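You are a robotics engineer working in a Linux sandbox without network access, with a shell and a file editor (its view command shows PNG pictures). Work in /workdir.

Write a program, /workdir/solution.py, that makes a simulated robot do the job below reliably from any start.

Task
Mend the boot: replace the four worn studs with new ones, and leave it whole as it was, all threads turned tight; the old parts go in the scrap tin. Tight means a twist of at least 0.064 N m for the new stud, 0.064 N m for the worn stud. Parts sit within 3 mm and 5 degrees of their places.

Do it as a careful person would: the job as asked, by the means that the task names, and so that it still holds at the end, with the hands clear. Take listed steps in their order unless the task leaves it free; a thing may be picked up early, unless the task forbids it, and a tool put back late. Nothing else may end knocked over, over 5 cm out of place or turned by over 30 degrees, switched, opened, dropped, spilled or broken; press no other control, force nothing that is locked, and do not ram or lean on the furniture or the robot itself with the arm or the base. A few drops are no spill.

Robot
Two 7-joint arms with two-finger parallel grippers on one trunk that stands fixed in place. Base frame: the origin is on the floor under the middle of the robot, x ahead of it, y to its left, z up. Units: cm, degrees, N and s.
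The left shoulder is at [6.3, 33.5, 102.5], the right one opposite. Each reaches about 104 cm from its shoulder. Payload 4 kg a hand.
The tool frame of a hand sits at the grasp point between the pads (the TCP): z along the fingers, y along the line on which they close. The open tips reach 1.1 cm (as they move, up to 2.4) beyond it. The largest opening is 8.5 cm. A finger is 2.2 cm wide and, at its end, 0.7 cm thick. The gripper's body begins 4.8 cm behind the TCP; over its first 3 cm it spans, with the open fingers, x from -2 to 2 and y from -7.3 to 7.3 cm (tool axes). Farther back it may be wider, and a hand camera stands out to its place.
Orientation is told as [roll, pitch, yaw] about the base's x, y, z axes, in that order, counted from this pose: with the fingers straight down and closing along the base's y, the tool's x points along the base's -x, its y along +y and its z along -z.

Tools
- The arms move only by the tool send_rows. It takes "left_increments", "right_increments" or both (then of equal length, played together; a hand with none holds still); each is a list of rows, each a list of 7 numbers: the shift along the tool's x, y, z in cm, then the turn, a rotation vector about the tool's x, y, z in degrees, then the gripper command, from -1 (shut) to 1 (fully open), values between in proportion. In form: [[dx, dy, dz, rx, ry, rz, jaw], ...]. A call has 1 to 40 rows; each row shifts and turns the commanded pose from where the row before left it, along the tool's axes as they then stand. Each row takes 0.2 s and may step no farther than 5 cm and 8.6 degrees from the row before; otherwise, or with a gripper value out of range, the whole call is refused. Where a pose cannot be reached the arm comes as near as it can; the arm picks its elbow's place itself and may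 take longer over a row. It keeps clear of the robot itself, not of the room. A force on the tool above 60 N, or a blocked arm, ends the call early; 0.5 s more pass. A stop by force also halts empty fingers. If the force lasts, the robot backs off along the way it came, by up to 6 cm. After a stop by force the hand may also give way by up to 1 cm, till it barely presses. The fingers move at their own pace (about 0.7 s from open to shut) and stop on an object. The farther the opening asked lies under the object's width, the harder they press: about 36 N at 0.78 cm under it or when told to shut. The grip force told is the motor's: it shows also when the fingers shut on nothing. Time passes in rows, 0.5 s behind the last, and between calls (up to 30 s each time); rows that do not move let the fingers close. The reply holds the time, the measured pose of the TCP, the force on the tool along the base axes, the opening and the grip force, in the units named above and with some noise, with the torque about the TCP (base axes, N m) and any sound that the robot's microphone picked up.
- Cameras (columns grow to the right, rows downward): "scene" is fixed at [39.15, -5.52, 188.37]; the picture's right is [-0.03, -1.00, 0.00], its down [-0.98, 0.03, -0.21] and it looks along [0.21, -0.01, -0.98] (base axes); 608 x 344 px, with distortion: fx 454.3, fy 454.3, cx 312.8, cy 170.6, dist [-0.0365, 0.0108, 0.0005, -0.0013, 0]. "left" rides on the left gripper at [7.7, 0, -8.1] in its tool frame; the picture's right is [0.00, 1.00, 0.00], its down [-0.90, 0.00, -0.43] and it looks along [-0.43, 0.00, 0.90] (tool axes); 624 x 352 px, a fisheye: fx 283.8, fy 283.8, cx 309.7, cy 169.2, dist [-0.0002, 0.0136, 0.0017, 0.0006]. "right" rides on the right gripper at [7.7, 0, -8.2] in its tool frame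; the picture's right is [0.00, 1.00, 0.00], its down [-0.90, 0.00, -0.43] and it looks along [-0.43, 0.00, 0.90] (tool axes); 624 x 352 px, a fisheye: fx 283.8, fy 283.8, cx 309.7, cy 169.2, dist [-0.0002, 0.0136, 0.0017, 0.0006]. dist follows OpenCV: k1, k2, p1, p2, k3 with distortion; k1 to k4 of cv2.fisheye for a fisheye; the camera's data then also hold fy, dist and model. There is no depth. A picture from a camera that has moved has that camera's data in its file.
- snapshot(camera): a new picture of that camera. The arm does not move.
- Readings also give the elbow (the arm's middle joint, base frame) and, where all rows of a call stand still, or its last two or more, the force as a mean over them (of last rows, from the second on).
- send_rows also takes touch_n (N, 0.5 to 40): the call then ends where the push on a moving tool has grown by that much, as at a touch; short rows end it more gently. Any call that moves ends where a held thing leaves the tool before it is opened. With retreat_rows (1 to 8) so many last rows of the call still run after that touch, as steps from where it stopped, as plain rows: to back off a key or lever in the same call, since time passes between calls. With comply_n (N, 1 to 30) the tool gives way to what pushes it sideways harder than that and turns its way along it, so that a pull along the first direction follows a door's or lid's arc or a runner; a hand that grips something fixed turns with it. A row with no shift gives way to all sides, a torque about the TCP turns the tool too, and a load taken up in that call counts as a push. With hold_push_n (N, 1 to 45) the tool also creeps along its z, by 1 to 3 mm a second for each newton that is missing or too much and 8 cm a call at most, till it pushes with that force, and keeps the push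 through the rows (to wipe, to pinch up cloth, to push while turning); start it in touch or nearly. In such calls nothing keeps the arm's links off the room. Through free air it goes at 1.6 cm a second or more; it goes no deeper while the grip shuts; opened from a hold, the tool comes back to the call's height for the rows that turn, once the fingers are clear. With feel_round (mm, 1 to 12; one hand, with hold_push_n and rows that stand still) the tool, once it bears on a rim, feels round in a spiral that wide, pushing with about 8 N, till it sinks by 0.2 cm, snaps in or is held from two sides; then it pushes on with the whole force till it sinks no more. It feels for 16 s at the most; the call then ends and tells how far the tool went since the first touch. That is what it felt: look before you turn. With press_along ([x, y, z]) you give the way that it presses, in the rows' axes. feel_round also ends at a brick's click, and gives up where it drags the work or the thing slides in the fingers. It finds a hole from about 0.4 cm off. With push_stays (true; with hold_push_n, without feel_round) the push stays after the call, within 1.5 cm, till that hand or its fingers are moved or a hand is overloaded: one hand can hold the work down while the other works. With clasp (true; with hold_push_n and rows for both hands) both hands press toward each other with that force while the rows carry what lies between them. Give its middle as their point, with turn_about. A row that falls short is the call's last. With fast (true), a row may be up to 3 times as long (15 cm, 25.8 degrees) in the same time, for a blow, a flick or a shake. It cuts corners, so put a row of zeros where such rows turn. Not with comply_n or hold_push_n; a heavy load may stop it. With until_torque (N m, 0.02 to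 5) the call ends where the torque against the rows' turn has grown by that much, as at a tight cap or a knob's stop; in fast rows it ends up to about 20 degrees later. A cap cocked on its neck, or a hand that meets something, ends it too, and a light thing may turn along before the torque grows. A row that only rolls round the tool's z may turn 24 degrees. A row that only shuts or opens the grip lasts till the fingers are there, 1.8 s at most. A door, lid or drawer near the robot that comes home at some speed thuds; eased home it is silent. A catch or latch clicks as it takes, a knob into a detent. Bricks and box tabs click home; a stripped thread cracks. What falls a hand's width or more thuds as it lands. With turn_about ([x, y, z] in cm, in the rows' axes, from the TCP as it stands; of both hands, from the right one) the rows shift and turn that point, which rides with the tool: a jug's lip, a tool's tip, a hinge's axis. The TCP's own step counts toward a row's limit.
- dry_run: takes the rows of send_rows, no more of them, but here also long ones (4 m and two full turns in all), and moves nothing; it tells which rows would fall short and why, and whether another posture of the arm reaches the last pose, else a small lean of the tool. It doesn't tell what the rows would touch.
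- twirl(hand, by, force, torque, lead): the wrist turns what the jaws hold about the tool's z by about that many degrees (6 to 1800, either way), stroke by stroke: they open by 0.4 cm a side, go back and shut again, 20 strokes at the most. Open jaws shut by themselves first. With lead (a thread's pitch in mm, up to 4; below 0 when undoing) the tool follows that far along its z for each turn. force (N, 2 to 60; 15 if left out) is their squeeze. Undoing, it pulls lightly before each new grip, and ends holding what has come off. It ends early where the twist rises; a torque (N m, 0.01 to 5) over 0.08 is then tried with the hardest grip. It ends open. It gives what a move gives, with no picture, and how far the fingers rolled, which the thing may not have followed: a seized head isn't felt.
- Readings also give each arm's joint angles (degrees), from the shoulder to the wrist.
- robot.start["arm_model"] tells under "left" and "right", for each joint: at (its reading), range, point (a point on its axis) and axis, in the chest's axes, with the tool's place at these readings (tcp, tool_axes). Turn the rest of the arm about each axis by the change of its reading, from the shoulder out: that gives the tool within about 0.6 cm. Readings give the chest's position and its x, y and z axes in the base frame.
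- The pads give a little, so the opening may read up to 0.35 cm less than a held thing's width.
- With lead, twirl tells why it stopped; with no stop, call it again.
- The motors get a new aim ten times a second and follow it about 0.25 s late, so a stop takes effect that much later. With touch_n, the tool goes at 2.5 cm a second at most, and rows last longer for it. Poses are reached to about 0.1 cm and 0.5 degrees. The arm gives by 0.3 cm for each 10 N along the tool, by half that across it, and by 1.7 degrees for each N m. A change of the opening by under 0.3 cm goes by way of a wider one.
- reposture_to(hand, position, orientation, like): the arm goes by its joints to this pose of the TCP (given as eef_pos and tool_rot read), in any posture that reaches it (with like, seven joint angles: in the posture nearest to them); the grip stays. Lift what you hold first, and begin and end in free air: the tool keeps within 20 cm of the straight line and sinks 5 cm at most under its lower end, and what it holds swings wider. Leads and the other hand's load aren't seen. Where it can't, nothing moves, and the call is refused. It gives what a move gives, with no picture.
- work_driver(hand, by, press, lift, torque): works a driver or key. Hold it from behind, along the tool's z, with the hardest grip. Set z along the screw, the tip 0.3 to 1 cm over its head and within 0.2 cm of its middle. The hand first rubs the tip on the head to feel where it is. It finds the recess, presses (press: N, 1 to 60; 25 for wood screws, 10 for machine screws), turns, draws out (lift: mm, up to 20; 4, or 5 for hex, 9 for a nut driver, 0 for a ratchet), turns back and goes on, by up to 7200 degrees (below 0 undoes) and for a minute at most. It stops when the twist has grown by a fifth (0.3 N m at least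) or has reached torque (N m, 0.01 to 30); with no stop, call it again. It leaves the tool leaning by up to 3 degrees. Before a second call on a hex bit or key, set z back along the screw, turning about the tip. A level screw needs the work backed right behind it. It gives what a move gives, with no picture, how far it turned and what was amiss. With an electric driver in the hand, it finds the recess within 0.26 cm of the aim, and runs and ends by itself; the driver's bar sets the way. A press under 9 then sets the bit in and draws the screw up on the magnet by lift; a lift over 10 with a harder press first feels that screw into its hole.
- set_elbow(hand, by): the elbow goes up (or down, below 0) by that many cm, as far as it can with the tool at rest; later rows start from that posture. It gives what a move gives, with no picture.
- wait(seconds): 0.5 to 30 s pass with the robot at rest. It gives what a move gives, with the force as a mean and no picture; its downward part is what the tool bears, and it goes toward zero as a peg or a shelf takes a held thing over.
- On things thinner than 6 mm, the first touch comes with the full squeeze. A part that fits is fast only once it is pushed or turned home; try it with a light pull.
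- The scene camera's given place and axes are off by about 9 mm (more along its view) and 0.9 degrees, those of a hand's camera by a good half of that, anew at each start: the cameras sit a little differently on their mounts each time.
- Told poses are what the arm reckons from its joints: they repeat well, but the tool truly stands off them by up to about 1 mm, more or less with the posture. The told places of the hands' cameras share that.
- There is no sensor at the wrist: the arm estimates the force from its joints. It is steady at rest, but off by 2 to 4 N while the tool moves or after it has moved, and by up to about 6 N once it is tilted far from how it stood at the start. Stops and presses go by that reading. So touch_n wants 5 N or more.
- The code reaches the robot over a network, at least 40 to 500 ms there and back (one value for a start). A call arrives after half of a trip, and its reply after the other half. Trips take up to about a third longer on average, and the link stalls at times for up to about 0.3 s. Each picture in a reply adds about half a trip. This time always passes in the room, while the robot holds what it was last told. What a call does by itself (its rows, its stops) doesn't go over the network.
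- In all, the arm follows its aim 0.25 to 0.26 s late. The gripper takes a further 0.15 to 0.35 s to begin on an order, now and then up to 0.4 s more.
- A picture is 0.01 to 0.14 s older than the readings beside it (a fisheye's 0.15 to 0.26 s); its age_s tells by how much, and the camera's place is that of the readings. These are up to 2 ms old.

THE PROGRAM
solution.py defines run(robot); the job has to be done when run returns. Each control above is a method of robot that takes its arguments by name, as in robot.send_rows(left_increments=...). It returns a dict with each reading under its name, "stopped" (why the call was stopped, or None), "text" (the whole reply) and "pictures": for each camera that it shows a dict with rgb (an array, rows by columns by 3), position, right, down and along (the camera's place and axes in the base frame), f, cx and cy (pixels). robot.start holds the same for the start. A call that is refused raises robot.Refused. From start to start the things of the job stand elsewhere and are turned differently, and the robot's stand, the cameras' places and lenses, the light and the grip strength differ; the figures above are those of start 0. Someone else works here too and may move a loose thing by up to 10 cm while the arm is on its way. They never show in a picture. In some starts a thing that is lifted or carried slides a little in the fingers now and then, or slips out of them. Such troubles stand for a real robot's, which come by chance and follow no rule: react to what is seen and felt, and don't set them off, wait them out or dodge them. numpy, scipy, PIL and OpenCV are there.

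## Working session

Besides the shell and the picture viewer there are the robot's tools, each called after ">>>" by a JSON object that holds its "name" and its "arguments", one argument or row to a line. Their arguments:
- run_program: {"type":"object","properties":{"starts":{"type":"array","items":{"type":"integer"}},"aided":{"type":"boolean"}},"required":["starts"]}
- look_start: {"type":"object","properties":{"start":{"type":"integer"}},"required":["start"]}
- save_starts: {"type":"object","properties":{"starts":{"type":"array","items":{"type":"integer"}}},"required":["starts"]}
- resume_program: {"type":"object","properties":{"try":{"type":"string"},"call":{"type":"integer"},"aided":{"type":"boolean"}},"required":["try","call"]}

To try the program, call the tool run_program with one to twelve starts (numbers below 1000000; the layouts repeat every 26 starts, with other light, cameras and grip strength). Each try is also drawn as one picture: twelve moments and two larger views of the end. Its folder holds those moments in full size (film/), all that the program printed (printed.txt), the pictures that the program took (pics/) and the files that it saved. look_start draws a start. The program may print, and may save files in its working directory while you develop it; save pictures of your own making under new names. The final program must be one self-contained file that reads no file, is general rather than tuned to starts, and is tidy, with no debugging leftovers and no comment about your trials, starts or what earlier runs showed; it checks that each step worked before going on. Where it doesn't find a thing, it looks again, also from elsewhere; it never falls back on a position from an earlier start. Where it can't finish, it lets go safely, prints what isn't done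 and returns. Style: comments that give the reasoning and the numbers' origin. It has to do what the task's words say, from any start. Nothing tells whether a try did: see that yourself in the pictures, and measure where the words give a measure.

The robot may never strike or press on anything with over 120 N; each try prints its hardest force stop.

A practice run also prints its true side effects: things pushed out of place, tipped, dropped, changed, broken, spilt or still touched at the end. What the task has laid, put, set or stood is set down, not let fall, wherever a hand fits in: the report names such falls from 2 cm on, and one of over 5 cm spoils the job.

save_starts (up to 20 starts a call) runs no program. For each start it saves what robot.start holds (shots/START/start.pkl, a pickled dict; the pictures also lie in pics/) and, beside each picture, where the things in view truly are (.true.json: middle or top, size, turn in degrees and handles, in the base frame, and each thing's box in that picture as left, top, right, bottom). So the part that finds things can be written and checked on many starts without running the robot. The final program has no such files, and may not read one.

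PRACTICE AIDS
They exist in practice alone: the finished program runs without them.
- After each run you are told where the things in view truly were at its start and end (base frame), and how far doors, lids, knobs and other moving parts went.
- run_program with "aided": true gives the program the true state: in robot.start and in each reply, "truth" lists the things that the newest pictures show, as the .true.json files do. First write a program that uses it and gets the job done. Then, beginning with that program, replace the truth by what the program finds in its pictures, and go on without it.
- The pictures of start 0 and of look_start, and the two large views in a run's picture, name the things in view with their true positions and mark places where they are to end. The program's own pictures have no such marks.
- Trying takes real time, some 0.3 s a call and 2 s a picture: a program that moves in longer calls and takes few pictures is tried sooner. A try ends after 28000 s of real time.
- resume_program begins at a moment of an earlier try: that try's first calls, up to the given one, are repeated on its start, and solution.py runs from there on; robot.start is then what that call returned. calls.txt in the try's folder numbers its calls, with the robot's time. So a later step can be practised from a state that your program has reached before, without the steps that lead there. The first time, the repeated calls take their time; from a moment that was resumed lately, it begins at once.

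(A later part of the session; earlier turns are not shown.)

```bash
cd /workdir; cat dev/p6_plan.py; cat dev/dbg.py dev/t_inject.py
```

```text
# ---------------------------------------------------------------- planning

LEAN = 39           # leaned farther, the pads' corners meet the bench before they are well round a collar
DEPTH = 0.3         # the tips go this far past the collar's middle and so cover nearly all of it
LEAD = 0.08 / 360   # the thread's pitch is 0.8 mm: cm for each degree
THREAD = 2070       # degrees from the thread's start to its seat


class Strokes:
    """Turning a stud about its upright axis, from -1 to 1 of half a stroke; that way undoes it.

    A seat at the end of the arm's reach is worked with the wrist leaned toward the shoulder and
    swung round the stud like a crank. The pads lean in their own plane, so they still lie flat on it.
    """

    def __init__(self, arm, seat, lean, half):
        self.arm, self.yaw, self.lean, self.half, self.whole = arm, arm.facing(seat), lean, half, 2 * half
        self.corner = PAD / 2 * np.sin(np.radians(lean))    # how much lower than its middle a pad then is at the boss's rim

    def pose(self, middle, share):
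        axes = tool_axes(self.yaw + share * self.half, self.lean)
        return middle + DEPTH * axes[:, 2], axes

    def sweep(self, middle, start, end, rise=0.0):
        # A row may turn 24 degrees if it only rolls, else 8.6.
        count = int(np.ceil(abs(end - start) * self.half / (8.4 if self.lean else 23.0)))
        poses = [self.pose(middle + t * rise * UP, start + t * (end - start)) for t in np.linspace(0, 1, count + 1)]
        stopped = self.arm.send(self.arm.line(*poses[0]) + poses[1:], rest=1)
        if stopped or abs(wrap(yaw_of(self.arm.axes) - self.yaw - end * self.half)) > 15:
            self.arm.take_aim()
            raise Trouble(f"the wrist did not get round ({stopped or 'out of reach'})")


def strokes_at(arm, seat):
    """The least leaned strokes with which that arm can work this seat, or None."""
    # Beyond 120 degrees either way the last joint nears its stop and the tool wanders.
    for lean, half in ((0, 120), (6, 70), (9, 65), (12, 55)):
        strokes = Strokes(arm, seat, lean, half)
        if all(arm.reaches(*strokes.pose(seat + COLLAR * UP, share)) for share in (-1, 0, 1)):
            return strokes
    return None


def way_through(arm, bench, poses):
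    """A way in steps of 1.5 cm through these poses, the first of which is at travelling height."""
    tip, axes = poses[0]
    # The hand travels upright, and well in front of the leaflet's top.
    top = tip - bench.axes[:, 1] * max(0, bench.uv(tip)[1] - 9)
    start = top, arm.leaned_to_reach(top, tool_axes(yaw_of(axes)))
    return [start] + arm.through(poses, 1.5, start)


def plain_ways(arm, bench, tip, axes):
    """Ways from travelling height to that pose: straight down, along the fingers, or in from the side."""
    rise = bench.origin[2] + TRAVEL - tip[2]
    aside = 8 * unit(flat(tip - bench.at(np.clip(bench.uv(tip)[0], -16, 6), 0)))
    for shifts in ([rise * UP], [rise * axes[:, 2] / axes[2, 2]], [rise * UP + aside, 3 * UP + aside, 3 * UP]):
        yield way_through(arm, bench, [(tip + shift, axes) for shift in (*shifts, 0)])


def winding_way(arm, bench, room, tip, axes):
    """A way into a tight corner, found from its end upward: each step is the one that leaves most room."""
    def roomiest(steps):
        steps = [(at, arm.leaned_to_reach(at, turned)) for at, turned in steps]
        return max(steps, key=lambda pose: np.round(min(room([pose]), 1.0), 2))

    poses = [(tip, axes)]
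    while tip[2] < bench.origin[2] + TRAVEL - 0.5:
        # Round the stud the fingers can only move in the plane of the pads.
        low = len(poses) < 4
        shifts = [k * flat(axes[:, 0]) for k in (0, -0.5, 0.5, -1, 1)] if low else [0 * UP, *RING[::4]]
        turns = [np.eye(3)] + [turn(axis, 3) for axis in (*RING[::9], UP, -UP) if not low]
        tip = roomiest((tip + 0.8 * UP + shift, axes) for shift in shifts)[0]
        tip, axes = roomiest((tip, spin @ axes) for spin in turns)
        poses.append((tip, axes))
    return way_through(arm, bench, poses[::-1])


def best_way(arm, bench, solids, options, least_gap=-0.25, opening=LOOSE):
    """Of options (cost, poses, note), the one that is best with its clearance counted in: (way, note), or None.

    The way leads to the option's first pose; any others are poses that the hand will need there next.
    An option is only looked into further while, by all that is known of it so far, it is the best one.
    """
    def room(poses):
        return clearance(poses, solids, opening) if all(arm.reaches(*pose) for pose in poses) else -np.inf

    order, windings = itertools.count(), 12
    queue = sorted((cost, next(order), "pose", np.inf, (cost, poses, note)) for cost, poses, note in options)
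    while queue:
        _, _, stage, there, (cost, poses, note) = heapq.heappop(queue)
        if stage == "done":
            return poses, note
        found = []
        if stage == "pose":
            gap = room(poses)
            if gap >= least_gap:
                found.append((0.0, "plain", min(gap, forearm_clearance(arm, *poses[0], solids)), poses))
        elif stage == "plain":
            found.append((1.0, "winding", there, poses))
            for way in plain_ways(arm, bench, *poses[0]):
                gap = min(there, room(way))
                # A way that is about as wide as its end is taken at once.
                found.append((-0.1, "done", gap, way))
                if gap > there - 0.1:
                    break
        elif windings:
            windings -= 1
            way = winding_way(arm, bench, room, *poses[0])
            found.append((0.9, "done", min(there, room(way)), way))
        for extra, stage, gap, poses in found:
            if gap >= least_gap:
                heapq.heappush(queue, (cost + extra + tightness(gap), next(order), stage, gap, (cost, poses, note)))
    return None


def tightness(gap):
    """The cost of a narrow gap. The solids hold a margin of about 0.3 cm, so one just under 0 is a last resort."""
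    return max(0.0, 1.0 - gap) + 20 * max(0.0, 0.15 - gap)


@dataclasses.dataclass
class Hold:
    """How a stud is held."""

    tilt: float                 # against the fingers
    rest: float = UPRIGHT       # the tilt at which it can be set down again
    sideways: float = 0.0       # the hand's lean across the pads
    aside: float = 0.0          # how far the pads' middle is beside the stud's
    depth: float = DEPTH        # and their tips past it
    opening: float = LOOSE      # at which the fingers are free of it
    ready: bool = False         # whether it can go straight on to the boot or the tin

    def pose(self, middle, yaw, tilt):
        """The hand's pose that has the stud at that place and tilt."""
        axes = tool_axes(yaw, tilt - self.tilt, self.sideways)
        return middle + axes @ [self.aside, 0, self.depth], axes

    def deepest(self, tilt):
        """How far the tips can pass the middle of the stud, at rest at that tilt, before a pad is 0.7 mm from the bench."""
        lean, sideways = np.radians([tilt - self.tilt, self.sideways])
        x, y, z = np.sin(lean), np.cos(lean) * np.sin(sideways), np.cos(lean) * np.cos(sideways)
        return (rest_height(abs(tilt)) + self.aside * x - PAD * abs(x) - (self.opening / 2 + FINGER) * abs(y) - 0.07) / z


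def grasps(arm, stud, wanted, leans, skews=(0,), sideways_leans=(0,), asides=(0,), opening=LOOSE):
    """The options for taking a stud; to go straight on to the boot it must stand and be held at a wanted lean.

    A stud that lies is stood up in steps: taken with the hand leaned one way, set down with it leaned
    the other. One that can only be taken askew, or leaned very far, is first moved as it is.
    """
    if stud.tilt in (UPRIGHT, HEADSTAND):
        turns = [(arm.facing(stud.middle, roll), stud.tilt, 0, abs(roll) / 300) for roll in range(-150, 151, 10)]
    else:
        turns = [(stud.toward + flip + skew, sign * stud.tilt, skew, 0) for flip, sign in ((0, 1), (180, -1)) for skew in skews]
    for lean, sideways, aside, (yaw, tilt, skew, cost) in itertools.product(leans, sideways_leans, asides, turns):
        squarely = not (skew or sideways or aside)
        rests = [sign * rest for rest in (UPRIGHT, SLANTED, LYING) for sign in (1, -1)
                 if squarely and rest < abs(tilt) and abs(sign * rest - tilt + lean) <= LEAN]
        hold = Hold(tilt - lean, (rests + [tilt])[0], sideways, aside, opening=opening)
        if stud.worn:
            hold.ready, hold.depth = bool(wanted), min(0.8, hold.deepest(tilt))
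            cost += (abs(lean) + abs(sideways)) / 20 + abs(aside)
        elif tilt == UPRIGHT and lean in wanted and squarely:
            hold.ready = True
        else:
            hold.depth = min(0.45, hold.deepest(tilt), hold.deepest(hold.rest))
            cost += 3 + abs(hold.rest) / 20 + max(abs(lean), abs(hold.rest - hold.tilt)) / 20
            # Pads hold best flat on the collar, and next best on the two ends.
            cost += min(abs(skew), 110 - abs(skew)) / 25 + abs(sideways) / 8 + abs(aside)
        if hold.depth > 0.08:
            # The middle of its length is 0.25 cm from the collar's.
            middle = stud.middle + 0.25 * abs(np.sin(np.radians(skew))) * heading(stud.toward)
            yield cost, [hold.pose(middle, yaw, tilt)], hold


def plan_pick(arm, bench, stud, wanted):
    """How to take this stud: (way, hold), or None. Squarely if there is room, else a little askew, else anyhow."""
    solids = bench.obstacles(but=stud)
    # Beyond -42 degrees the camera comes down on the bench, beyond 54 the gripper's body. The sole is not as flat.
    leans = range(-12, 13, 3) if bench.on_boot(stud.middle) else range(-42, 55, 3)
    askew = grasps(arm, stud, wanted, leans, (0, -12, 12, -25, 25), range(-16, 17, 4))
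    opening = WIDE if stud.tilt in (SLANTED, LYING) else LOOSE
    anyhow = grasps(arm, stud, wanted, leans[::2], range(-90, 90, 15), range(-16, 17, 8), (0, -0.6, 0.6), opening)
    return (best_way(arm, bench, solids, grasps(arm, stud, wanted, leans), least_gap=0.2)
            or best_way(arm, bench, solids, askew, least_gap=0.0 if opening == WIDE else -0.25)
            or best_way(arm, bench, solids, anyhow, opening=opening))


def plan_rest(arm, taker, bench, hold, place):
    """Where on the open bench this arm can set down a stud from that place so that the taker gets at it well.

    Returns (way, the stud as it will rest), or None.
    """
    solids, options = bench.obstacles(), []
    spots = np.array([bench.at(u, v) for u in range(-21, 45, 3) for v in range(-12, 10, 3)])
    room = np.min([solid.gap(spots + UP) for solid in solids], axis=0)
    for (spot, free), roll in itertools.product(zip(spots, room), (-110, -80, -40, 0, 40, 80, 110)):
        far = np.linalg.norm(flat(spot - taker.shoulder))
        # A stud that topples rolls round in a circle of some 3 cm. Across the taker's arm, leaning takes no reach.
        if free > 3 and 30 < far < taker.reach - 4:
            yaw = arm.facing(spot, roll)
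            stud = Stud(spot, arm.seats[0, 2] - JACK, yaw + 180 * (hold.rest < 0), abs(hold.rest))
            poses = [hold.pose(stud.middle, yaw, hold.rest)]
            if arm is taker:
                # It will be taken again at the lean that stands it up farthest.
                axes = tool_axes(yaw, np.clip(hold.rest, 3 - LEAN, LEAN - 3))
                poses.append((stud.middle + 0.2 * axes[:, 2], axes))
            cost = np.linalg.norm(flat(spot - place)) / 40 + max(0, 7 - free) / 2 + abs(bench.uv(spot)[1] + 3) / 15
            options.append((cost + max(0, far - taker.reach + 10) / 3 + 0.5 * (abs(roll) < 80), poses, stud))
    return best_way(arm, bench, solids, options, opening=hold.opening)


def plan_scrap(arm, bench, taken):
    """A way to the tin's floor, away from the places already taken there: (way, that place), or None."""
    options = []
    for x, y in itertools.product((-2.5, 0, 2.5), repeat=2):
        spot = bench.tin.middle + bench.tin.axes @ [x, y, TIN_FLOOR]
        crowded = max(0.0, 2.5 - np.linalg.norm(flat(spot)[:2] - taken, axis=1).min(initial=9.0))
        for roll, lean in itertools.product((0, -25, 25, -50, 50, -90, 90), range(0, LEAN, 6)):
            # The stem ends 0.8 cm beyond the tips; it is let go 0.5 cm over the floor.
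            pose = spot + 1.3 * UP, tool_axes(arm.facing(spot, roll), lean)
            options.append((2 * crowded + lean / 12 + abs(roll) / 100, [pose], spot))
    return best_way(arm, bench, bench.obstacles(), options)


# ---- development only
import pickle, builtins, time
_log = open('log.txt', 'w')
def log(*a):
    builtins.print(*[np.round(x, 3).tolist() if isinstance(x, np.ndarray) else (round(float(x), 3) if isinstance(x, (float, np.floating)) else x) for x in a], file=_log); _log.flush()
class Spy:
    def __init__(s, r):
        s.r = r; s.start = r.start; s.Refused = r.Refused; s.n = 0; s.last = r.start; s.truth = r.start.get('truth', [])
        pickle.dump(dict(r.start), open('start.pkl', 'wb'))
    def __getattr__(s, name):
        def f(**k):
            r = getattr(s.r, name)(**k); s.n += 1
            s.truth = r.get('truth', s.truth)
            if name == 'snapshot':
                d = dict(r); d['reading'] = {a: b for a, b in s.last.items() if a not in ('pictures', 'text', 'truth', 'arm_model')}
                pickle.dump(d, open('v%04d.pkl' % s.n, 'wb'))
            elif 'clock' in r:
                s.last = r
                h = k.get('hand') or ('left' if 'left_increments' in k else 'right')
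                rows = k.get(h + '_increments')
                ex = [l[:90] for l in r['text'].split('\n') if not l.startswith(('left_', 'right_', 'chest', 'clock', 'right j', 'left j'))]
                builtins.print(f"#{s.n} {r['clock']} {name[:5]} {h[0]} {len(rows) if rows else ''}", {a: b for a, b in k.items() if a not in ('hand', 'like', 'position', 'orientation') and 'incr' not in a} or '', r[h + '_eef_pos'], r[h + '_tool_rot'], 'F', r[h + '_contact_force'], 'Tz', r[h + '_ft_torque'][2], 'w', r[h + '_gripper_width'], r[h + '_gripper_force'], [int(q) for q in r[h + '_joint angles']], ex or '', file=_log); _log.flush()
            return r
        return f
    def near(s, p, name='stud', r=3):
        return [(t['name'][:4], t['centre'], t['yaw'], t['tilt']) for t in s.truth if name in t['name'][-4:] and np.linalg.norm(np.array(t['centre']) - p) < r]
    def where(s):
        import traceback, sys
        return '<'.join(f.name for f in traceback.extract_tb(sys.exc_info()[2])[::-1][:5]), s.last['clock'], s.n
    def boot(s):
        return [(t['centre'], t['yaw'], t['tilt']) for t in s.truth if t['name'] == 'rugby boot']
def log_held(job, view, strokes):
    R = view.tool; m0 = view.tip - DEPTH * R[:, 2]; P = Patch(view, m0 + 0.4 * UP); t = time.time()
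    def pose(x): return m0 + x[0] * R[:, 0] + x[1] * R[:, 1], turn(R[:, 1], x[2] - strokes.lean) @ -R[:, 2]
    a, ca = descend(lambda x: P.misfit(*pose([*x, 0])), [0, 0], [.05, .05])
    b, cb = descend(lambda x: P.misfit(*pose(x)), [*a, 0], [.05, .05, 3])
    T = [t for t in job.robot.truth if t['name'] == 'new stud' and np.linalg.norm(t['centre'] - m0) < 3]
    log('held', a, ca / (P.plain @ P.plain), b, cb / (P.plain @ P.plain), 'true', *[((np.array(t['centre']) - m0 - .25 * UP) @ R).round(2).tolist() + [t['tilt']] for t in T], job.arm.width)

def run(robot):
    robot = Spy(robot); job = Job(robot)
    rng = np.random.default_rng(int(abs(robot.start['left_eef_pos'][0] * 100)))
    drops = {'worn': 0, 'new': 0}
    def drop(where):
        arm = job.arm; job.back_off(); tip, axes = arm.aim
        if where is not None:
            tip = job.bench.at(*where, JACK + TRAVEL); arm.go(tip, tool_axes(arm.facing(tip)))
        arm.send([], LOOSE, rest=4); arm.look()
        log('INJECT', where, [(n, job.bench.uv(np.array(c)).round(1).tolist(), c[2], t) for n, c, y, t in robot.near(arm.tip, r=40) if t > 10 or c[2] < 80 and n == 'worn'])
        raise Trouble('injected')
    scrap0 = Job.scrap
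    def scrap(self):
        if drops['worn'] == self.scrapped:
            drops['worn'] += 1
            drop(None if self.scrapped == 0 else (rng.uniform(-22, -5), rng.choice([-7.5, 6])))
        scrap0(self)
    Job.scrap = scrap
    fetch0 = Job.fetch
    def fetch(self, index=None):
        s = fetch0(self, index)
        if index is not None and not drops['new']:
            drops['new'] = 1
            drop((-2.8, -2.7) if rng.uniform() < .5 else (rng.uniform(9, 22), rng.uniform(-6, 6)))
        return s
    Job.fetch = fetch
    try:
        if job.persist("Finding the boot", job.prepare):
            for index in (0, 1):
                job.persist("Removing", job.remove, index)
            job.persist("Fitting", job.fit, 0)
    finally:
        job.leave(); log('END', job.bench and job.bench.state, job.scrapped, robot.last['clock'])
```

```bash
cd /workdir; sed -n 1,330p dev/p7_job.py
```

```text
# ---------------------------------------------------------------- the job

# Poses round the worn studs that pin a camera's mount down: roll, lean, and cm outward, across and up.
CALIBRATION = [(110, 0, -4, 3, 7), (60, 20, -3, 0, 5), (0, 0, -4, -3, 4),
               (0, 25, -3, 0, 4), (-60, 0, -5, 0, 8), (-110, -20, -4, 0, 5)]
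# Lookouts round the boot from which the whole bench and the sole are seen: u, v and lean.
LOOKOUTS = [(4, -17, 0), (-16, -16, 0), (-28, -2, 10), (-12, 9, 12), (-4, -3, 0), (8, 9, 12), (28, 8, 12), (28, -10, 0)]
# Twice the 0.064 N m that counts as tight, since the wrist only estimates its twist.
TORQUE = 0.13
SEAT_NAMES = ["near middle", "far middle", "near toe", "far toe"]


class Job:

    def __init__(self, robot):
        self.robot = robot
        # A picture that shows nothing of use can upset a fit; like any mishap that calls for another go.
        self.mishaps = Trouble, robot.Refused, ValueError, cv2.error
        self.arms = [Arm(robot, "right"), Arm(robot, "left")]
        self.arm = None         # the arm that is over the bench; the other one is parked
        self.way = []           # the poses by which it came down from travelling height
        self.load = None        # how it holds a loose stud, if it does
        self.bench = None
        self.clutter = []       # blobs that were on the bench from the start
        self.tried = []         # places where a stud has been looked for already
        self.astray = False     # whether a stud has got away
        self.undone = [0] * 4   # degrees by which each worn stud has been turned out
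        self.driven = [0] * 4   # and each new one in
        self.scrapped = 0

    # -- getting about

    @staticmethod
    def parking(arm):
        """Beside the trunk, out of the other arm's way and well over the bench."""
        place = arm.shoulder + [12, -25 * arm.side, 10]
        return place, tool_axes(arm.facing(place, 110))

    def use(self, arm):
        if self.arm not in (None, arm):
            self.back_off()
            self.arm.go(*self.parking(self.arm))
        self.arm = arm

    def rise(self, height):
        """Back along the way by which the hand came down, till it is so high over its end."""
        higher = [pose for pose in self.way[::-1] if self.arm.tip[2] + 0.3 < pose[0][2] < self.way[-1][0][2] + height]
        if higher:
            self.arm.follow(higher)

    def back_off(self):
        """Up to travelling height: back along the hand's way or, from the boot, straight up."""
        tip, axes = self.arm.aim
        if self.way:
            self.rise(np.inf)
        elif self.bench and tip[2] < self.bench.origin[2] + TRAVEL - 1:
            self.arm.go(flat(tip) + (self.bench.origin[2] + TRAVEL) * UP, axes)
        self.way = []

    def come_down(self, way, height, opening=None):
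        """Along that way till the hand is so high over its end; by a short cut if it is low already and that is clear."""
        arm = self.arm
        upper = [pose for pose in way if pose[0][2] >= way[-1][0][2] + height - 0.01] or way[:1]
        cut = arm.line(*upper[-1], 1.5) if self.way else []
        # A held stud hangs up to 1.5 cm beyond the tips.
        swept = cut + [(tip - 1.5 * UP, axes) for tip, axes in cut if self.load]
        if len(cut) == 1 or cut and clearance(swept, self.bench.obstacles()) > 0.3 and all(arm.reaches(*pose) for pose in cut):
            upper = upper[-1:]
        else:
            self.back_off()
            arm.go(*way[0], opening)
        self.way = way
        arm.follow(upper, opening, rest=2)

    def creep_down(self, height):
        """On along the way, gently, till the hand is so high over its end."""
        lower = [pose for pose in self.way if self.way[-1][0][2] + height - 0.01 <= pose[0][2] < self.arm.tip[2] - 0.3]
        if lower:
            self.arm.follow(lower, gently=True)

    def look_from(self, tip, axes):
        self.arm.go(tip, axes, rest=2)
        return self.arm.look()

    def close(self):
        self.arm.grip(FIRM)
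        self.check_held()

    def holding(self):
        # A stud reads 1.7 to 1.8 cm between the pads, or up to 2.1 if it is caught aslant.
        return self.arm.opening <= FIRM and self.arm.width > FIRM + 0.25

    def check_held(self):
        if not self.holding():
            raise Trouble("there is no stud between the fingers")

    def let_go(self):
        self.arm.send([], self.load.opening if self.load else LOOSE, rest=2)
        self.load = None

    # -- finding things

    def find_boot(self):
        """The four worn studs' seats, to within a centimetre or two."""
        views = [View(picture) for picture in self.robot.start["pictures"].values()]
        # The arms may start with their elbows anywhere; from here on they have them up.
        for arm in self.arms:
            arm.reposture(*self.parking(arm))
        self.arm = None
        views.append(View(self.robot.snapshot(camera="scene")["pictures"]["scene"]))
        soles = sorted((sole for view in views for sole in soles_in(view, SEAT_LEVEL)), key=lambda sole: sole[0])
        # If no picture shows it, search where a bench can be: ahead of the robot and to both sides.
        guesses = [place for _, place in soles if place[0] > 33][:3] + [55 * heading(a) + SEAT_LEVEL * UP for a in (0, 40, -40)]
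        for guess in guesses:
            # The toe, and with it the work, lies to the right of the sole's middle.
            self.use(min(self.arms, key=lambda arm: np.linalg.norm(guess - [0, 10, 0] - arm.shoulder)))
            for roll in (60, -30, 10):
                view = self.look_from(guess + 15 * UP, tool_axes(self.arm.facing(guess, roll)))
                for four in itertools.combinations(seats_in(view, SEAT_LEVEL, WORN), 4):
                    seats, _, miss = boot_axes(four)
                    if miss < 0.6:
                        return seats
                soles = [sole for sole in soles_in(view, SEAT_LEVEL) if sole[1][0] > 33]
                if not soles:
                    break
                guess = min(soles, key=lambda sole: sole[0])[1]
        raise Trouble("no boot with four worn studs was found")

    def calibrate(self, arm, seats):
        """Measure the seats and this arm's camera together: the sockets are only 0.5 cm wide."""
        self.use(arm)
        middle, views = seats.mean(0), []
        frame = turn(UP, bearing(middle - arm.shoulder))
        for poses in (CALIBRATION, [(-roll, lean, out, -across, up + 2) for roll, lean, out, across, up in CALIBRATION]):
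            for roll, lean, *offset in poses:
                tip = middle + frame @ offset
                axes = arm.leaned_to_reach(tip, tool_axes(arm.facing(tip, roll), lean))
                if arm.reaches(tip, axes):
                    # The arm may stop short to keep clear of the robot; the other poses will do.
                    with contextlib.suppress(Trouble):
                        views.append(self.look_from(tip, axes))
            if len(views) < 5:
                continue
            mount, fitted, miss = calibrate(views, seats)
            log("cal", arm.hand, len(views), mount, miss, fitted)  #dbg
            if miss < 0.4:
                arm.mount, arm.seats = mount, boot_axes(fitted)[0]
                return

    def survey(self):
        self.back_off()
        self.arm.raise_elbow()
        bench, views = self.bench, []
        lookouts = LOOKOUTS if bench.uv(self.arm.tip)[0] < 15 else LOOKOUTS[::-1]
        for u, v, lean in lookouts:
            tip, axes = bench.at(u, v, JACK + TRAVEL + 1), tool_axes(bench.yaw - 90, lean)
            if self.arm.reaches(tip, self.arm.leaned_to_reach(tip, axes)):
                with contextlib.suppress(Trouble):
                    views.append(self.look_from(tip, axes))
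        bench.survey(views)
        log("survey", len(views), *[f"{s:.1f}/{w:.2f}@{bench.uv(p)[0]:.0f},{bench.uv(p)[1]:.0f}" + "^" * int(p[2] > bench.level + 2) for s, w, p in sorted(bench.things, key=lambda t: -t[0]) if -21 < bench.uv(p)[0] < 44 and bench.uv(p)[1] < 17][:9], bool(bench.tin), bool(bench.block), bool(bench.leaflet))  #dbg

    def likeliest(self, worn):
        """The place of the blob that is most likely a loose stud of that kind."""
        def near(place, others):
            return sum(np.linalg.norm(place - other) < 1.5 for other in others)

        ranked = []
        for strength, warm, place in self.bench.things:
            u, v = self.bench.uv(place)
            raised = place[2] > self.bench.level + BLOB + 0.5
            # The new studs start on the bench round the jack and the block; farther off are polish tins and daubers.
            outside = u < -21 or not -16 < v < 14.5
            odds = min(strength, 2.5) * (0.5 if outside else 1) * 0.6 ** near(place, self.tried)
            if (worn or raised or outside) and near(place, self.clutter):
                odds *= 0.1
            if raised:
                # Only a stud that got away can be up there, and then it may be in the way.
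                odds *= 1.5 if self.astray else 0.5
            # Steel on the block or the sole takes on their colour, so there it tells nothing.
            if raised or (warm > 0.09) == worn:
                ranked.append((odds, place))
        if not ranked:
            raise Trouble(f"no loose {'worn' if worn else 'new'} stud was found")
        return max(ranked, key=lambda thing: thing[0])[1]

    def strokes_for(self, index, place):
        """The strokes for this seat, by the arm that has to lean least there and at that place."""
        def cost(strokes):
            arm = strokes.arm
            lean = angle_between(arm.leaned_to_reach(place, FINGERS_DOWN)[:, 2], -UP)
            return 2 * strokes.lean + lean + (0 if arm is self.arm else 8)

        able = [strokes_at(arm, arm.seats[index]) for arm in self.arms if arm.seats is not None]
        if not any(able):
            raise Trouble("neither arm can work this seat")
        return min(filter(None, able), key=cost)

    def over_seat(self, strokes, index, share):
        """Pictures from over a seat, one pose after another. The hand stands back, so that the camera looks past its load."""
        self.use(strokes.arm)
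        self.back_off()
        home = self.arm.seats[index]
        axes = strokes.pose(home, share)[1]
        for back, side in ((1.5, 0), (3, 3), (3, -3)):
            yield self.look_from(home + (TRAVEL - 0.5) * UP - back * flat(axes[:, 0]) + side * axes[:, 1], axes)

    def find_seat(self, strokes, index, share, profile, raised=0.0):
        """Where the worn stud or the socket of that seat is now, or None: the boot has some play on its jack."""
        home = strokes.arm.seats[index]
        for view in self.over_seat(strokes, index, share):
            self.robot.view = view  #dbg
            for seat in seats_in(view, home[2] + raised, profile):
                if np.linalg.norm(flat(seat - home)) < 1.5:
                    log("seat", index, seat - home, self.robot.boot())  #dbg
                    return seat - raised * UP
        return None

    # -- loose studs

    def plan_for(self, stud, taker, wanted):
        """How to take a stud: (arm, way, hold). If the arm that needs it cannot, the other one is to pass it on."""
        for arm in sorted(self.arms, key=lambda arm: arm is not taker):
            plan = arm.seats is not None and plan_pick(arm, self.bench, stud, wanted if arm is taker else ())
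            if plan:
                return arm, *plan
        raise Trouble("no way to the stud is clear")

    def inspect(self, stud, levels, taker, wanted):
        """Come down over where a stud is thought to be, till its pose is known: (stud, way, hold)."""
        bench, aslant, close, agreed = self.bench, [], [], False
        for _ in range(5):
            arm, way, hold = self.plan_for(stud, taker, wanted)
            if arm is self.arm and agreed:
                return stud, way, hold
            if arm is not self.arm or not close:
                self.use(arm)
                aslant, close = self.look_aslant(way, stud), []
            self.come_down(way, 2.4, LOOSE)
            close = close[-1:] + [arm.look()]
            # Each arm has its own small error in height.
            fits = [(bench.worn_stud if stud.worn else examine)(aslant + close, stud.middle, level + arm.seats[0, 2] - bench.origin[2])
                    for level in levels]
            seen = min(fits, key=lambda fit: fit.doubt)
            log("seen", seen.middle, seen.tilt, seen.toward, [round(float(f.doubt), 2) for f in fits], self.robot.near(seen.middle), len(aslant), [(int(x[3]), round(float(d), 2)) for d, x in getattr(seen, "fits", [])])  #dbg
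            if seen.doubt > DOUBT or any(solid.gap(seen.middle) < 0 for solid in bench.fitted()):
                raise Trouble("no loose stud is there")
            stud, agreed = seen, seen.agrees_with(stud)
        raise Trouble("the pictures of the stud do not agree")

    def look_aslant(self, way, stud):
        """Pictures from part of the way down and off to either side: from one side alone, poses look too much alike."""
        self.come_down(way, 6.5, LOOSE)
        arm, solids, others, views = self.arm, self.bench.obstacles(), self.bench.obstacles(but=stud), []
        tip, axes = arm.aim
        for side in (1, -1):
            for back, out in ((6, 9), (7, 5), (3, 4), (0, 5), (4 + side * 3, 0)):
                aside = tip - back * flat(axes[:, 0]) + side * out * flat(axes[:, 1])
                sight = np.linspace(aside + axes @ CAMERA, stud.middle, 16)[:-2]
                if (arm.reaches(aside, axes) and clearance(arm.line(aside, axes, 1.5), solids) > 0.8
                        and min(solid.gap(sight).min() for solid in others) > 0.2):
                    views.append(self.look_from(aside, axes))
                    arm.go(tip, axes)
                    break
        return views or [self.look_from(tip, axes)]

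    def pick(self, way, hold):
        self.come_down(way, 2.4, hold.opening)
        self.creep_down(0.3)
        for pose in way[-2:]:
            self.arm.settle(*pose, gently=True)
        self.close()
        self.load = hold
        self.rise(7.0)
        self.check_held()

    def set_down(self, way):
        arm, (tip, axes) = self.arm, way[-1]
        self.come_down(way, 4.5)
        self.check_held()
        self.creep_down(0.7)
        arm.settle(tip + 0.4 * UP, axes, gently=True)
        # 1 mm past where it should touch: the arm gives by that much for 3 N.
        arm.send([(tip + z * UP, axes) for z in (0.25, 0.1, 0.0, -0.1)], rest=2)
        self.let_go()
        self.rise(7.0)

    def put_aside(self):
        """Set the held stud down on the open bench."""
        plan = plan_rest(self.arm, self.arm, self.bench, self.load, self.arm.tip)
        if not plan:
            raise Trouble("there is no room to set the stud down")
        self.set_down(plan[0])

    def fetch(self, index=None):
        """Get a loose stud into the hand: a worn one, or a new one in line with the strokes for that seat.

        Returns those strokes.
        """
        bench, worn = self.bench, index is None
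        self.survey()
        place = self.likeliest(worn)
        self.tried.append(place)
        levels = bench.levels_at(place)
        stud = Stud(place, levels[0], worn=worn)
        strokes = None if worn else self.strokes_for(index, place)
        taker, wanted = (self.arm, (0,)) if worn else (strokes.arm, (strokes.lean,))
        for _ in range(8):
            stud, way, hold = self.inspect(stud, levels, taker, wanted)
            log("pick", self.arm.hand, bench.uv(stud.middle), hold.tilt, hold.sideways, hold.depth, hold.rest, hold.ready, clearance(way, bench.obstacles(stud)))  #dbg
            bench.forget(stud.middle)
            rest = hold.ready or plan_rest(self.arm, taker, bench, hold, stud.middle)
            if not rest:
                raise Trouble("there is no room to set the stud down")
            self.pick(way, hold)
            if hold.ready:
                return strokes
            self.set_down(rest[0])
            log("rested", bench.uv(rest[1].middle))  #dbg
            stud, levels = rest[1], [bench.level]
            stud.worn = worn
            bench.things.append((2 * FAINT, 0.0, flat(stud.middle) + (bench.level + BLOB) * UP))
        raise Trouble("the stud does not stay standing")

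    # -- the worn studs

    def unscrew(self, index):
        """Turn a worn stud out and lift it off."""
```

```bash
cd /workdir; sed -n 331,640p dev/p7_job.py
```

```text
        bench = self.bench
        strokes = self.strokes_for(index, bench.tin.middle + 2 * UP)
        arm, home = strokes.arm, strokes.arm.seats[index]
        arm.grip(LOOSE)
        seat = self.find_seat(strokes, index, -1, WORN, LEAD * min(self.undone[index], THREAD))
        if seat is None:
            if self.find_seat(strokes, index, -1, SOCKET) is None:
                raise Trouble("the worn stud was not seen in its seat")
            bench.state[index], self.astray = "empty", True
            return

        def grip_at(seat):
            # At first the tips end 0.17 cm over the socket's boss; the stud stands 1.07 cm over it.
            return seat + (0.17 + DEPTH + strokes.corner + LEAD * min(self.undone[index], THREAD)) * UP

        arm.settle(*strokes.pose(grip_at(seat) + 1.5 * UP, -1))
        arm.settle(*strokes.pose(grip_at(seat), -1), gently=True)
        for _ in range(int(1.5 * THREAD / strokes.whole)):
            self.close()
            seat = self.homeward(seat, home)
            strokes.sweep(grip_at(seat), -1, 1, LEAD * strokes.whole)
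            self.undone[index] += strokes.whole
            if self.undone[index] >= THREAD + 80 and self.comes_free(seat):
                bench.state[index], self.load = "empty", Hold(-strokes.lean)
                self.back_off()
                log("out", index, self.undone[index], arm.width, self.robot.boot())  #dbg
                return
            arm.grip(LOOSE)
            strokes.sweep(grip_at(seat), 1, -1)
            arm.trim()
        raise Trouble("the worn stud did not come free")

    @staticmethod
    def homeward(seat, home):
        """A step of at most 1 mm back to where the boot first stood, so that its small shifts do not add up."""
        off = flat(home - seat)
        return seat + unit(off) * min(0.1, np.linalg.norm(off))

    def comes_free(self, seat):
        """Lift the held stud a little. The boot is too light to be felt, but it is seen to follow if they hang together."""
        arm = self.arm
        before = arm.look()
        arm.send([(arm.aim[0] + 0.25 * k * UP, arm.aim[1]) for k in (1, 2)], rest=2)
        self.check_held()
        follows = boot_follows(before, arm.look(), seat)
        log("follows", follows, self.robot.near(seat))  #dbg
        if follows > 0.35:
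            arm.send([(arm.aim[0] - 0.25 * k * UP, arm.aim[1]) for k in (1, 2)], rest=1)
        return follows <= 0.35

    def look_at_tin(self):
        """Find the tin afresh, for someone may have moved it. Returns the places in it that worn studs cover."""
        bench, arm = self.bench, self.arm
        self.back_off()
        for roll, out in ((0, -3), (50, -5), (-50, 0), (None, 0)):
            if roll is None:
                self.survey()
            tip = bench.tin.middle + (JACK + TRAVEL) * UP + out * unit(flat(bench.tin.middle - arm.shoulder))
            view = self.look_from(tip, tool_axes(arm.facing(tip, roll or 0), 10))
            tin = bench.square_in([view], is_green, TIN, TIN_RIM)
            if tin:
                bench.tin = tin
                rgb, shown = bench.map_of(view, TIN_FLOOR + 0.8, bench.boot)
                return bench.ground[shown & is_brown(rgb) & (tin.beside(bench.ground) < 0)][:, :2]
        raise Trouble("the scrap tin was not found")

    def tin_surrounds(self, spot):
        """Whether the tin is still round that spot. Its floor may glare, so the outline of its green is what counts."""
        rgb, shown = self.bench.map_of(self.arm.look(), TIN_RIM / 2)
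        green = self.bench.patches(is_green(rgb) & shown, 3)
        return bool(green) and cv2.pointPolygonTest(cv2.convexHull(np.vstack(green)), spot[:2].tolist(), True) > 1

    def scrap(self):
        """Lay the worn stud that the hand holds in the tin."""
        arm, bench = self.arm, self.bench
        for _ in range(4):
            taken = self.look_at_tin()
            self.check_held()
            plan = plan_scrap(arm, bench, taken)
            log("tin", bench.uv(bench.tin.middle), len(taken) * bench.CELL ** 2, plan and angle_between(plan[0][-1][1][:, 2], -UP))  #dbg
            if not plan:
                continue
            way, spot = plan
            self.come_down(way, TIN_RIM)
            if self.tin_surrounds(spot):
                self.creep_down(0.0)
                self.check_held()
                self.let_go()
                self.scrapped += 1
                arm.look(); log("scrapped", self.robot.near(arm.tip, r=12))  #dbg
                self.back_off()
                return
        raise Trouble("no way into the scrap tin was found")

    def remove(self, index):
        """Take that worn stud off the boot and see to it that it ends in the tin, even if it slips on the way."""
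        if self.bench.state[index] == "worn":
            self.unscrew(index)
        while self.scrapped < 4 - self.bench.state.count("worn"):
            if not self.load:
                # Seen from above, a worn stud covers some 3 square cm.
                if len(self.look_at_tin()) * self.bench.CELL ** 2 > 3.0 * (self.scrapped + 0.6):
                    self.scrapped += 1
                    continue
                self.fetch()
            self.scrap()

    # -- the new studs

    def insert(self, index):
        """Fetch a new stud and stand it in that socket. Returns the strokes and the seat, with the stud still held."""
        strokes = self.fetch(index)
        arm, seat = self.arm, self.find_seat(strokes, index, 1, SOCKET)
        self.check_held()
        self.bench.state[index], self.driven[index] = "loose", 0
        if seat is None:
            raise Trouble("the socket was not seen empty")
        log_held(self, self.robot.view, strokes)  #dbg
        # The stem's foot meets the thread 0.1 cm under the rim; 0.15 cm farther the arm presses with 2 to 4 N.
        middle = seat + (COLLAR - 0.25) * UP
        arm.settle(*strokes.pose(middle + 0.7 * UP, 1))
        arm.send([strokes.pose(middle + z * UP, 1) for z in (0.5, 0.35, 0.2, 0.1, 0.0)], rest=2)
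        arm.look(); log("placed", arm.tip - seat, arm.read("contact_force"), self.robot.near(seat), self.robot.boot())  #dbg
        self.load = None
        self.check_held()
        return strokes, seat

    def take_up(self, index):
        """After a mishap: grip the new stud that stands in this seat and return (strokes, seat), or None if none does."""
        strokes = self.strokes_for(index, self.bench.seats[index])
        arm, home = strokes.arm, strokes.arm.seats[index]
        arm.grip(LOOSE)
        if self.find_seat(strokes, index, 1, SOCKET) is not None:
            return None
        views = [next(self.over_seat(strokes, index, share)) for share in (1, 0, -1)]
        stud = examine(views, home, home[2] - 0.2 - LEAD * min(self.driven[index], THREAD))
        log("take_up", stud.middle - home, stud.tilt, stud.doubt, self.robot.near(home))  #dbg
        if stud.tilt != UPRIGHT or stud.doubt > DOUBT or np.linalg.norm(flat(stud.middle - home)) > 0.7:
            return None
        seat = flat(stud.middle) + home[2] * UP
        middle = self.drive_grip(strokes, index, seat)
        arm.go(*strokes.pose(seat + TRAVEL * UP, 1))
        arm.settle(*strokes.pose(middle + 2.3 * UP, 1))
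        arm.settle(*strokes.pose(middle, 1), gently=True)
        self.close()
        return strokes, seat

    def drive_grip(self, strokes, index, seat):
        """Where to grip a new stud as it goes in: at its collar, but with the tips 0.25 cm clear of the boss."""
        return seat + max(COLLAR - 0.25 - LEAD * self.driven[index], 0.25 + DEPTH + strokes.corner) * UP

    def drive(self, strokes, index, seat):
        """Turn the held stud nearly home. Own strokes are quick, but do not feel the seat.

        The twirl does, but only with the fingers in line with the stud; so leaned strokes
        go all the way, and their pads slip on the stud once it is seated.
        """
        arm = self.arm
        far = THREAD + 300 if strokes.lean else THREAD - 160
        while self.driven[index] < far:
            # For the first turns it is pressed down a little, so that the thread catches.
            press = 0.05 if 0 < self.driven[index] < 600 else 0.0
            if self.driven[index] > 600:
                seat = self.homeward(seat, arm.seats[index])
            strokes.sweep(self.drive_grip(strokes, index, seat) - press * UP, 1, -1, -LEAD * strokes.whole)
            self.driven[index] += strokes.whole
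            arm.grip(LOOSE)
            if self.driven[index] < 500 or self.driven[index] >= far: arm.look(); log("turned", self.driven[index], self.robot.near(seat), self.robot.boot())  #dbg
            more = self.driven[index] < far
            strokes.sweep(self.drive_grip(strokes, index, seat), -1, 1 if more else 0.3)
            arm.trim()
            if more:
                self.close()
        return seat

    def twirl(self, by):
        """Tighten by at most so many degrees. Returns whether the twist rose to TORQUE."""
        arm = self.arm
        arm.call("twirl", hand=arm.hand, by=by, force=15, torque=TORQUE, lead=3600 * LEAD)
        arm.take_aim()
        arm.opening = LOOSE
        arm.look(); log("twirled", by, arm.reading["text"][-110:].split("fingers")[-1].replace("\n", " "), self.robot.near(arm.tip), self.robot.boot())  #dbg
        return "torque asked for" in arm.reading["text"]

    def tighten(self, strokes, middle):
        """Turn till the twist rises; then a stroke in which the pads slip on the seated stud; then test the twist again."""
        arm = self.arm
        for _ in range(4):
            rose = strokes.lean or self.twirl(600)
            arm.settle(*strokes.pose(middle, 40 / strokes.half), LOOSE)
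            self.close()
            strokes.sweep(middle, 40 / strokes.half, -20 / strokes.half)
            arm.grip(LOOSE)
            arm.look(); log("slipped", self.robot.near(arm.tip), self.robot.boot())  #dbg
            if rose and self.twirl(40):
                return
        raise Trouble("the new stud does not get tight")

    def fit(self, index):
        """Put a new stud into that seat and turn it tight."""
        state = self.bench.state
        if state[index] == "worn":
            raise Trouble("the worn stud is still there")
        grasp = state[index] == "loose" and self.take_up(index)
        if state[index] == "loose" and not grasp:
            state[index], self.astray = "empty", True
        strokes, seat = grasp or self.insert(index)
        seat = self.drive(strokes, index, seat)
        self.tighten(strokes, self.drive_grip(strokes, index, seat))
        state[index] = "tight"
        self.back_off()

    # -- all of it

    def prepare(self):
        seats = self.find_boot()
        for arm in sorted(self.arms, key=lambda arm: any(strokes_at(arm, seat) for seat in seats) + (arm is self.arm) / 2):
            # An arm that is too far from the boot to work it may still have to pass a stud on.
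            if np.linalg.norm(flat(seats.mean(0) - arm.shoulder)) < arm.reach + 10:
                self.calibrate(arm, seats)
        ready = [arm for arm in self.arms if arm.seats is not None]
        if not ready:
            raise Trouble("the seats could not be measured from any arm")
        self.use(self.arm if self.arm in ready else ready[0])
        bench = self.bench = Bench(self.arm.seats)
        for arm in sorted(ready, key=lambda arm: arm is not self.arm):
            self.use(arm)
            self.survey()
            self.clutter += [place for _, _, place in bench.things]
            if bench.tin:
                return
        raise Trouble("the scrap tin was not found")

    def recover(self):
        """After a mishap: end with an empty hand at travelling height, and drop nothing on the way."""
        if not self.arm:
            return
        self.arm.take_aim()
        if self.load and self.holding():
            self.back_off()
            self.put_aside()
        self.astray |= bool(self.load)
        self.let_go()
        self.back_off()

    def persist(self, name, step, *arguments):
        """Try a step, which goes on from where it has got, up to ten times. Returns whether it worked."""
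        for attempt in range(10):
            try:
                if attempt:
                    self.recover()
                step(*arguments)
                return True
            except self.mishaps as mishap:
                log("TROUBLE", name, repr(mishap)[:150], self.robot.where())  #dbg
                print(f"{name}: {mishap}")
        self.leave()
        return False

    def leave(self):
        """Let go safely and park the arm."""
        for _ in range(3):
            try:
                self.recover()
                self.use(None)
                return
            except self.mishaps as mishap:
                print(f"Clearing away: {mishap}")

    def report(self):
        if not self.bench:
            print("Not done: no stud has been changed.")
            return
        words = {"worn": "still has its worn stud", "empty": "has no stud", "loose": "has a stud that is not tight"}
        faults = [f"the {name} seat {words[state]}" for name, state in zip(SEAT_NAMES, self.bench.state) if state != "tight"]
        if self.scrapped < 4:
            faults.append(f"only {self.scrapped} of the worn studs are in the tin")
        print("Not done: " + "; ".join(faults) + "." if faults else "Done: four new studs are tight, four worn ones in the tin.")


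def run(robot):
    robot = Spy(robot)  #dbg
    job = Job(robot)
    try:
        if job.persist("Finding the boot", job.prepare):
            # The low worn studs all go first, which leaves room for the fingers. The leaflet has the middle pair before the toe pair.
            for index, name in enumerate(SEAT_NAMES):
                job.persist(f"Removing the {name} stud", job.remove, index)
            for index, name in enumerate(SEAT_NAMES):
                job.persist(f"Fitting the {name} stud", job.fit, index)
    finally:
        job.leave()
        job.report()
```

```bash
cd /workdir; for s in 59 24; do echo "== $s"; grep -v '^#' runs/016_start$s/log.txt | grep -v '^cal\|^seat\|^follows' | cut -c1-190 | head -48; done
```

```text
== 59
survey 8 2.6/-0.02@-9,-10 2.4/-0.01@16,13 2.2/-0.02@3,11 1.8/0.00@17,-11 1.7/-0.02@-19,-17 1.2/-0.02@-15,-17 0.8/-0.03@-20,-4 0.7/-0.02@-11,-17 0.5/-0.03@3,7 True True True
out 0 2160 1.71 [([37.2, 50.3, 85.9], -44.0, 0)]
INJECT None []
TROUBLE Removing Trouble('injected') ('drop<scrap<remove<persist', 169.4, 81)
survey 8 2.5/-0.01@16,13 2.5/-0.02@-9,-10 2.4/-0.01@3,11 1.8/0.00@-3,-3^ 1.8/-0.02@-19,-17 1.8/0.00@17,-11 1.3/-0.02@-15,-17 1.0/-0.02@-11,-17 0.8/-0.03@-21,-4 True True True
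seen [36.727, 46.547, 91.712] 0.0 0.0 [0.42, 0.12] [('worn', [36.9, 46.7, 91.4], -51.0, 0)] 2 []
seen [36.729, 46.653, 91.712] 0.0 0.0 [0.26, 0.07] [('worn', [36.9, 46.7, 91.4], -51.0, 0)] 2 []
pick left [-2.825, -2.898] 0.0 0 0.8 0.0 True 2.0
tin [-29.004, -2.643] 0.0 0.0
scrapped [('worn', [18.6, 65.5, 76.2], -11.0, 0)]
out 1 2160 1.71 [([37.2, 50.3, 85.9], -44.0, 0)]
INJECT (-11.0911717337077, np.float64(6.0)) [('worn', [-29.0, -2.4], 76.2, 0), ('worn', [-11.2, 6.0], 77.4, 0)]
TROUBLE Removing Trouble('injected') ('drop<scrap<remove<persist', 353.5, 177)
survey 8 2.6/-0.01@16,13 2.6/-0.02@-9,-10 2.5/-0.02@3,11 1.9/-0.02@-19,-17 1.9/0.01@17,-11 1.4/-0.02@-15,-17 1.1/-0.02@-11,-17 0.8/-0.03@-21,-4 0.6/-0.02@34,-16 True True True
seen [40.082, 80.733, 76.012] 0.0 0.0 [0.07] [] 2 []
seen [39.846, 80.47, 76.012] 0.0 0.0 [0.09] [] 2 []
pick left [-24.585, 23.174] 0.0 0 0.8 0.0 True 1.25
tin [-29.052, -2.628] 10.26 0.0
scrapped [('worn', [18.6, 65.5, 76.2], -11.0, 0)]
survey 8 2.5/-0.01@16,13 2.4/-0.02@-9,-10 2.4/-0.02@3,11 1.9/-0.02@-19,-17 1.9/0.00@17,-11 1.5/-0.02@-15,-17 1.0/-0.02@-11,-17 0.8/-0.03@-21,-4 0.5/-0.03@16,4 True True True
seen [60.898, 44.367, 76.012] 0.0 0.0 [0.17] [('new ', [61.0, 44.4, 76.3], 14.0, 0)] 2 [(0, 0.17), (36, 0.26), (36, 0.27), (105, 0.35)]
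pick left [15.851, 12.613] 0.0 0 0.3 0.0 True 1.306
INJECT (-2.8, -2.7) [('worn', [-29.0, -2.4], 76.2, 0), ('worn', [-11.2, 6.0], 77.4, 0)]
TROUBLE Fitting Trouble('injected') ('drop<fetch<insert<fit<persist', 486.1, 264)
survey 8 2.5/-0.02@-9,-10 2.4/-0.02@3,11 2.1/-0.02@-19,-17 1.8/0.00@-2,-3^ 1.7/0.00@17,-11 1.3/-0.02@-15,-17 0.9/-0.02@-11,-17 0.7/-0.03@-21,-4 0.5/-0.02@2,-8 True True True
seen [36.938, 46.846, 91.712] 0.0 0.0 [0.44, 0.41] [('new ', [37.0, 46.7, 91.9], 144.0, 0)] 2 [(0, 0.41), (36, 0.49), (36, 0.49), (105, 0.54)]
seen [36.973, 46.816, 91.712] 0.0 0.0 [0.41, 0.36] [('new ', [37.0, 46.7, 91.9], 144.0, 0)] 2 [(36, 0.44), (0, 0.36), (36, 0.45), (105, 0.5)]
pick left [-2.768, -2.611] 0.0 0 0.3 0.0 True 2.0
END ['loose', 'empty', 'worn', 'worn'] 2 580.2
== 24
survey 8 2.4/-0.00@14,5 2.3/-0.02@4,12 2.1/0.01@13,14 1.8/-0.01@31,5 1.7/-0.01@30,-2 0.8/0.00@19,15 0.5/-0.02@-12,-17 0.5/-0.01@-19,-17 0.5/-0.02@-5,-17 True True True
out 0 2160 1.76 [([51.4, 43.2, 85.9], -44.0, 0)]
INJECT None []
TROUBLE Removing Trouble('injected') ('drop<scrap<remove<persist', 165.2, 78)
survey 6 2.9/-0.01@14,5 2.3/0.01@13,14 2.2/-0.02@4,12 1.8/0.00@-3,-3^ 1.7/-0.01@31,4 1.6/-0.01@30,-2 0.8/-0.01@-19,-17 0.7/-0.02@13,-17 0.7/-0.02@28,-17 True True True
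seen [51.309, 39.52, 91.715] 0.0 0.0 [0.26, 0.06] [('worn', [51.2, 39.6, 91.2], -30.0, 0)] 2 []
seen [51.27, 39.52, 91.715] 0.0 0.0 [0.35, 0.06] [('worn', [51.2, 39.6, 91.2], -30.0, 0)] 2 []
pick left [-2.646, -2.715] 0.0 0 0.8 0.0 True 1.937
TROUBLE Removing Trouble('the left hand did not get there (stopped in row 5 (left hand): the held thing left the tool; the commanded pose is now the measured one)') ('follow<rise<pick<fetch<
survey 8 2.6/-0.00@14,5 2.2/-0.02@4,12 2.2/0.01@13,14 1.9/-0.01@31,5 1.8/0.00@-3,-3^ 1.7/-0.01@30,-2 0.8/0.01@19,15 0.7/-0.01@-19,-17 0.7/0.00@39,-17 True True True
seen [51.061, 39.484, 91.715] 0.0 0.0 [0.36, 0.14] [('worn', [51.1, 39.6, 91.2], -27.0, 0)] 2 []
seen [51.193, 39.572, 91.715] 0.0 0.0 [0.21, 0.09] [('worn', [51.1, 39.6, 91.2], -27.0, 0)] 2 []
pick left [-2.737, -2.733] 0.0 0 0.8 0.0 True 2.0
TROUBLE Removing Trouble('the left hand did not get there (stopped in row 5 (left hand): the held thing left the tool; the commanded pose is now the measured one)') ('follow<rise<pick<fetch<
survey 8 2.3/-0.00@14,5 2.3/-0.02@4,12 2.1/0.01@13,14 1.8/-0.01@31,5 1.8/0.00@-3,-3^ 1.7/-0.01@30,-2 0.8/-0.01@-19,-17 0.7/0.01@19,15 0.7/0.00@40,-17 True True True
seen [51.014, 39.502, 91.715] 0.0 0.0 [0.24, 0.06] [('worn', [51.0, 39.6, 91.2], -27.0, 0)] 2 []
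seen [51.048, 39.549, 91.715] 0.0 0.0 [0.29, 0.08] [('worn', [51.0, 39.6, 91.2], -27.0, 0)] 2 []
pick left [-2.822, -2.853] 0.0 0 0.8 0.0 True 2.0
TROUBLE Removing Trouble('the left hand did not get there (stopped in row 5 (left hand): the held thing left the tool; the commanded pose is now the measured one)') ('follow<rise<pick<fetch<
survey 8 2.3/-0.00@14,5 2.2/-0.01@4,12 2.1/0.01@13,14 1.8/-0.01@31,5 1.8/0.00@-4,-3^ 1.6/-0.01@30,-2 0.7/-0.01@-19,-17 0.7/0.00@18,15 0.6/0.00@40,-17 True True True
seen [50.913, 39.597, 91.715] 0.0 0.0 [0.24, 0.05] [('worn', [50.9, 39.7, 91.2], -25.0, 0)] 2 []
seen [50.921, 39.579, 91.715] 0.0 0.0 [0.3, 0.04] [('worn', [50.9, 39.7, 91.2], -25.0, 0)] 2 []
pick left [-2.932, -2.922] 0.0 0 0.8 0.0 True 2.0
TROUBLE Removing Trouble('the left hand did not get there (stopped in row 5 (left hand): the held thing left the tool; the commanded pose is now the measured one)') ('follow<rise<pick<fetch<
survey 8 2.5/-0.00@14,5 2.2/-0.02@4,12 2.1/0.01@13,14 1.8/-0.01@31,5 1.8/0.00@-4,-3^ 1.7/-0.01@30,-2 0.8/-0.01@-19,-17 0.7/0.00@19,15 0.6/0.00@39,-17 True True True
seen [51.002, 78.241, 76.015] 0.0 0.0 [0.08] [] 2 []
seen [51.04, 78.168, 76.015] 0.0 0.0 [0.07] [] 2 []
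pick left [-30.477, 24.103] 0.0 0 0.8 0.0 True 0.973
tin [-29.539, -4.156] 0.0 0.0
scrapped []
out 1 2160 1.72 [([51.6, 43.0, 85.9], -43.0, 0)]
INJECT (-21.48897590870652, np.float64(6.0)) [('worn', [-28.7, 6.2], 75.9, 90)]
TROUBLE Removing Trouble('injected') ('drop<scrap<remove<persist', 558.2, 336)
survey 8 2.5/-0.00@14,5 2.3/-0.01@4,12 2.1/0.01@13,14 1.9/-0.01@31,5 1.8/0.00@-3,-3^ 1.6/-0.01@30,-2 0.8/0.00@19,15 0.7/-0.02@-19,-17 0.6/-0.01@2,-17 True True True
seen [40.71, 67.383, 76.015] 0.0 0.0 [0.1] [('worn', [40.5, 67.7, 75.9], 72.0, 90)] 2 []
seen [40.656, 67.451, 76.015] 0.0 0.0 [0.07] [('worn', [40.5, 67.7, 75.9], 72.0, 90)] 2 []
pick left [-30.053, 9.187] 0.0 0 0.8 0.0 True 2.0
tin [-29.541, -4.187] 0.0 0.0
scrapped [('worn', [29.4, 56.5, 76.3], -109.0, 90)]
survey 8 2.5/-0.00@14,5 2.3/-0.01@4,12 2.2/0.01@13,14 1.8/-0.01@31,5 1.8/0.00@-3,-3^ 1.7/-0.01@30,-2 0.8/-0.01@-19,-17 0.7/0.00@19,15 0.6/0.00@40,-17 True True True
seen [68.506, 33.803, 76.015] 0.0 0.0 [0.29] [('new ', [68.5, 33.9, 76.3], -61.0, 0)] 2 [(36, 0.35), (0, 0.29), (36, 0.35), (105, 0.36)]
seen [68.548, 33.852, 76.015] 0.0 0.0 [0.25] [('new ', [68.5, 33.9, 76.3], -61.0, 0)] 2 [(0, 0.25), (36, 0.36), (105, 0.4)]
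pick left [13.474, 5.699] 12.0 0 0.45 0.0 False 0.245
rested [9.0, -12.0]
seen [52.876, 24.573, 76.015] 0.0 0.0 [0.16] [('new ', [52.7, 24.6, 76.3], 159.0, 0)] 2 [(0, 0.16), (105, 0.33), (36, 0.36)]
pick left [9.176, -11.999] 0.0 0 0.3 0.0 True 1.109
INJECT (10.732934706601771, -1.7566926095381232) []
TROUBLE Fitting Trouble('injected') ('drop<fetch<insert<fit<persist', 757.1, 454)
```

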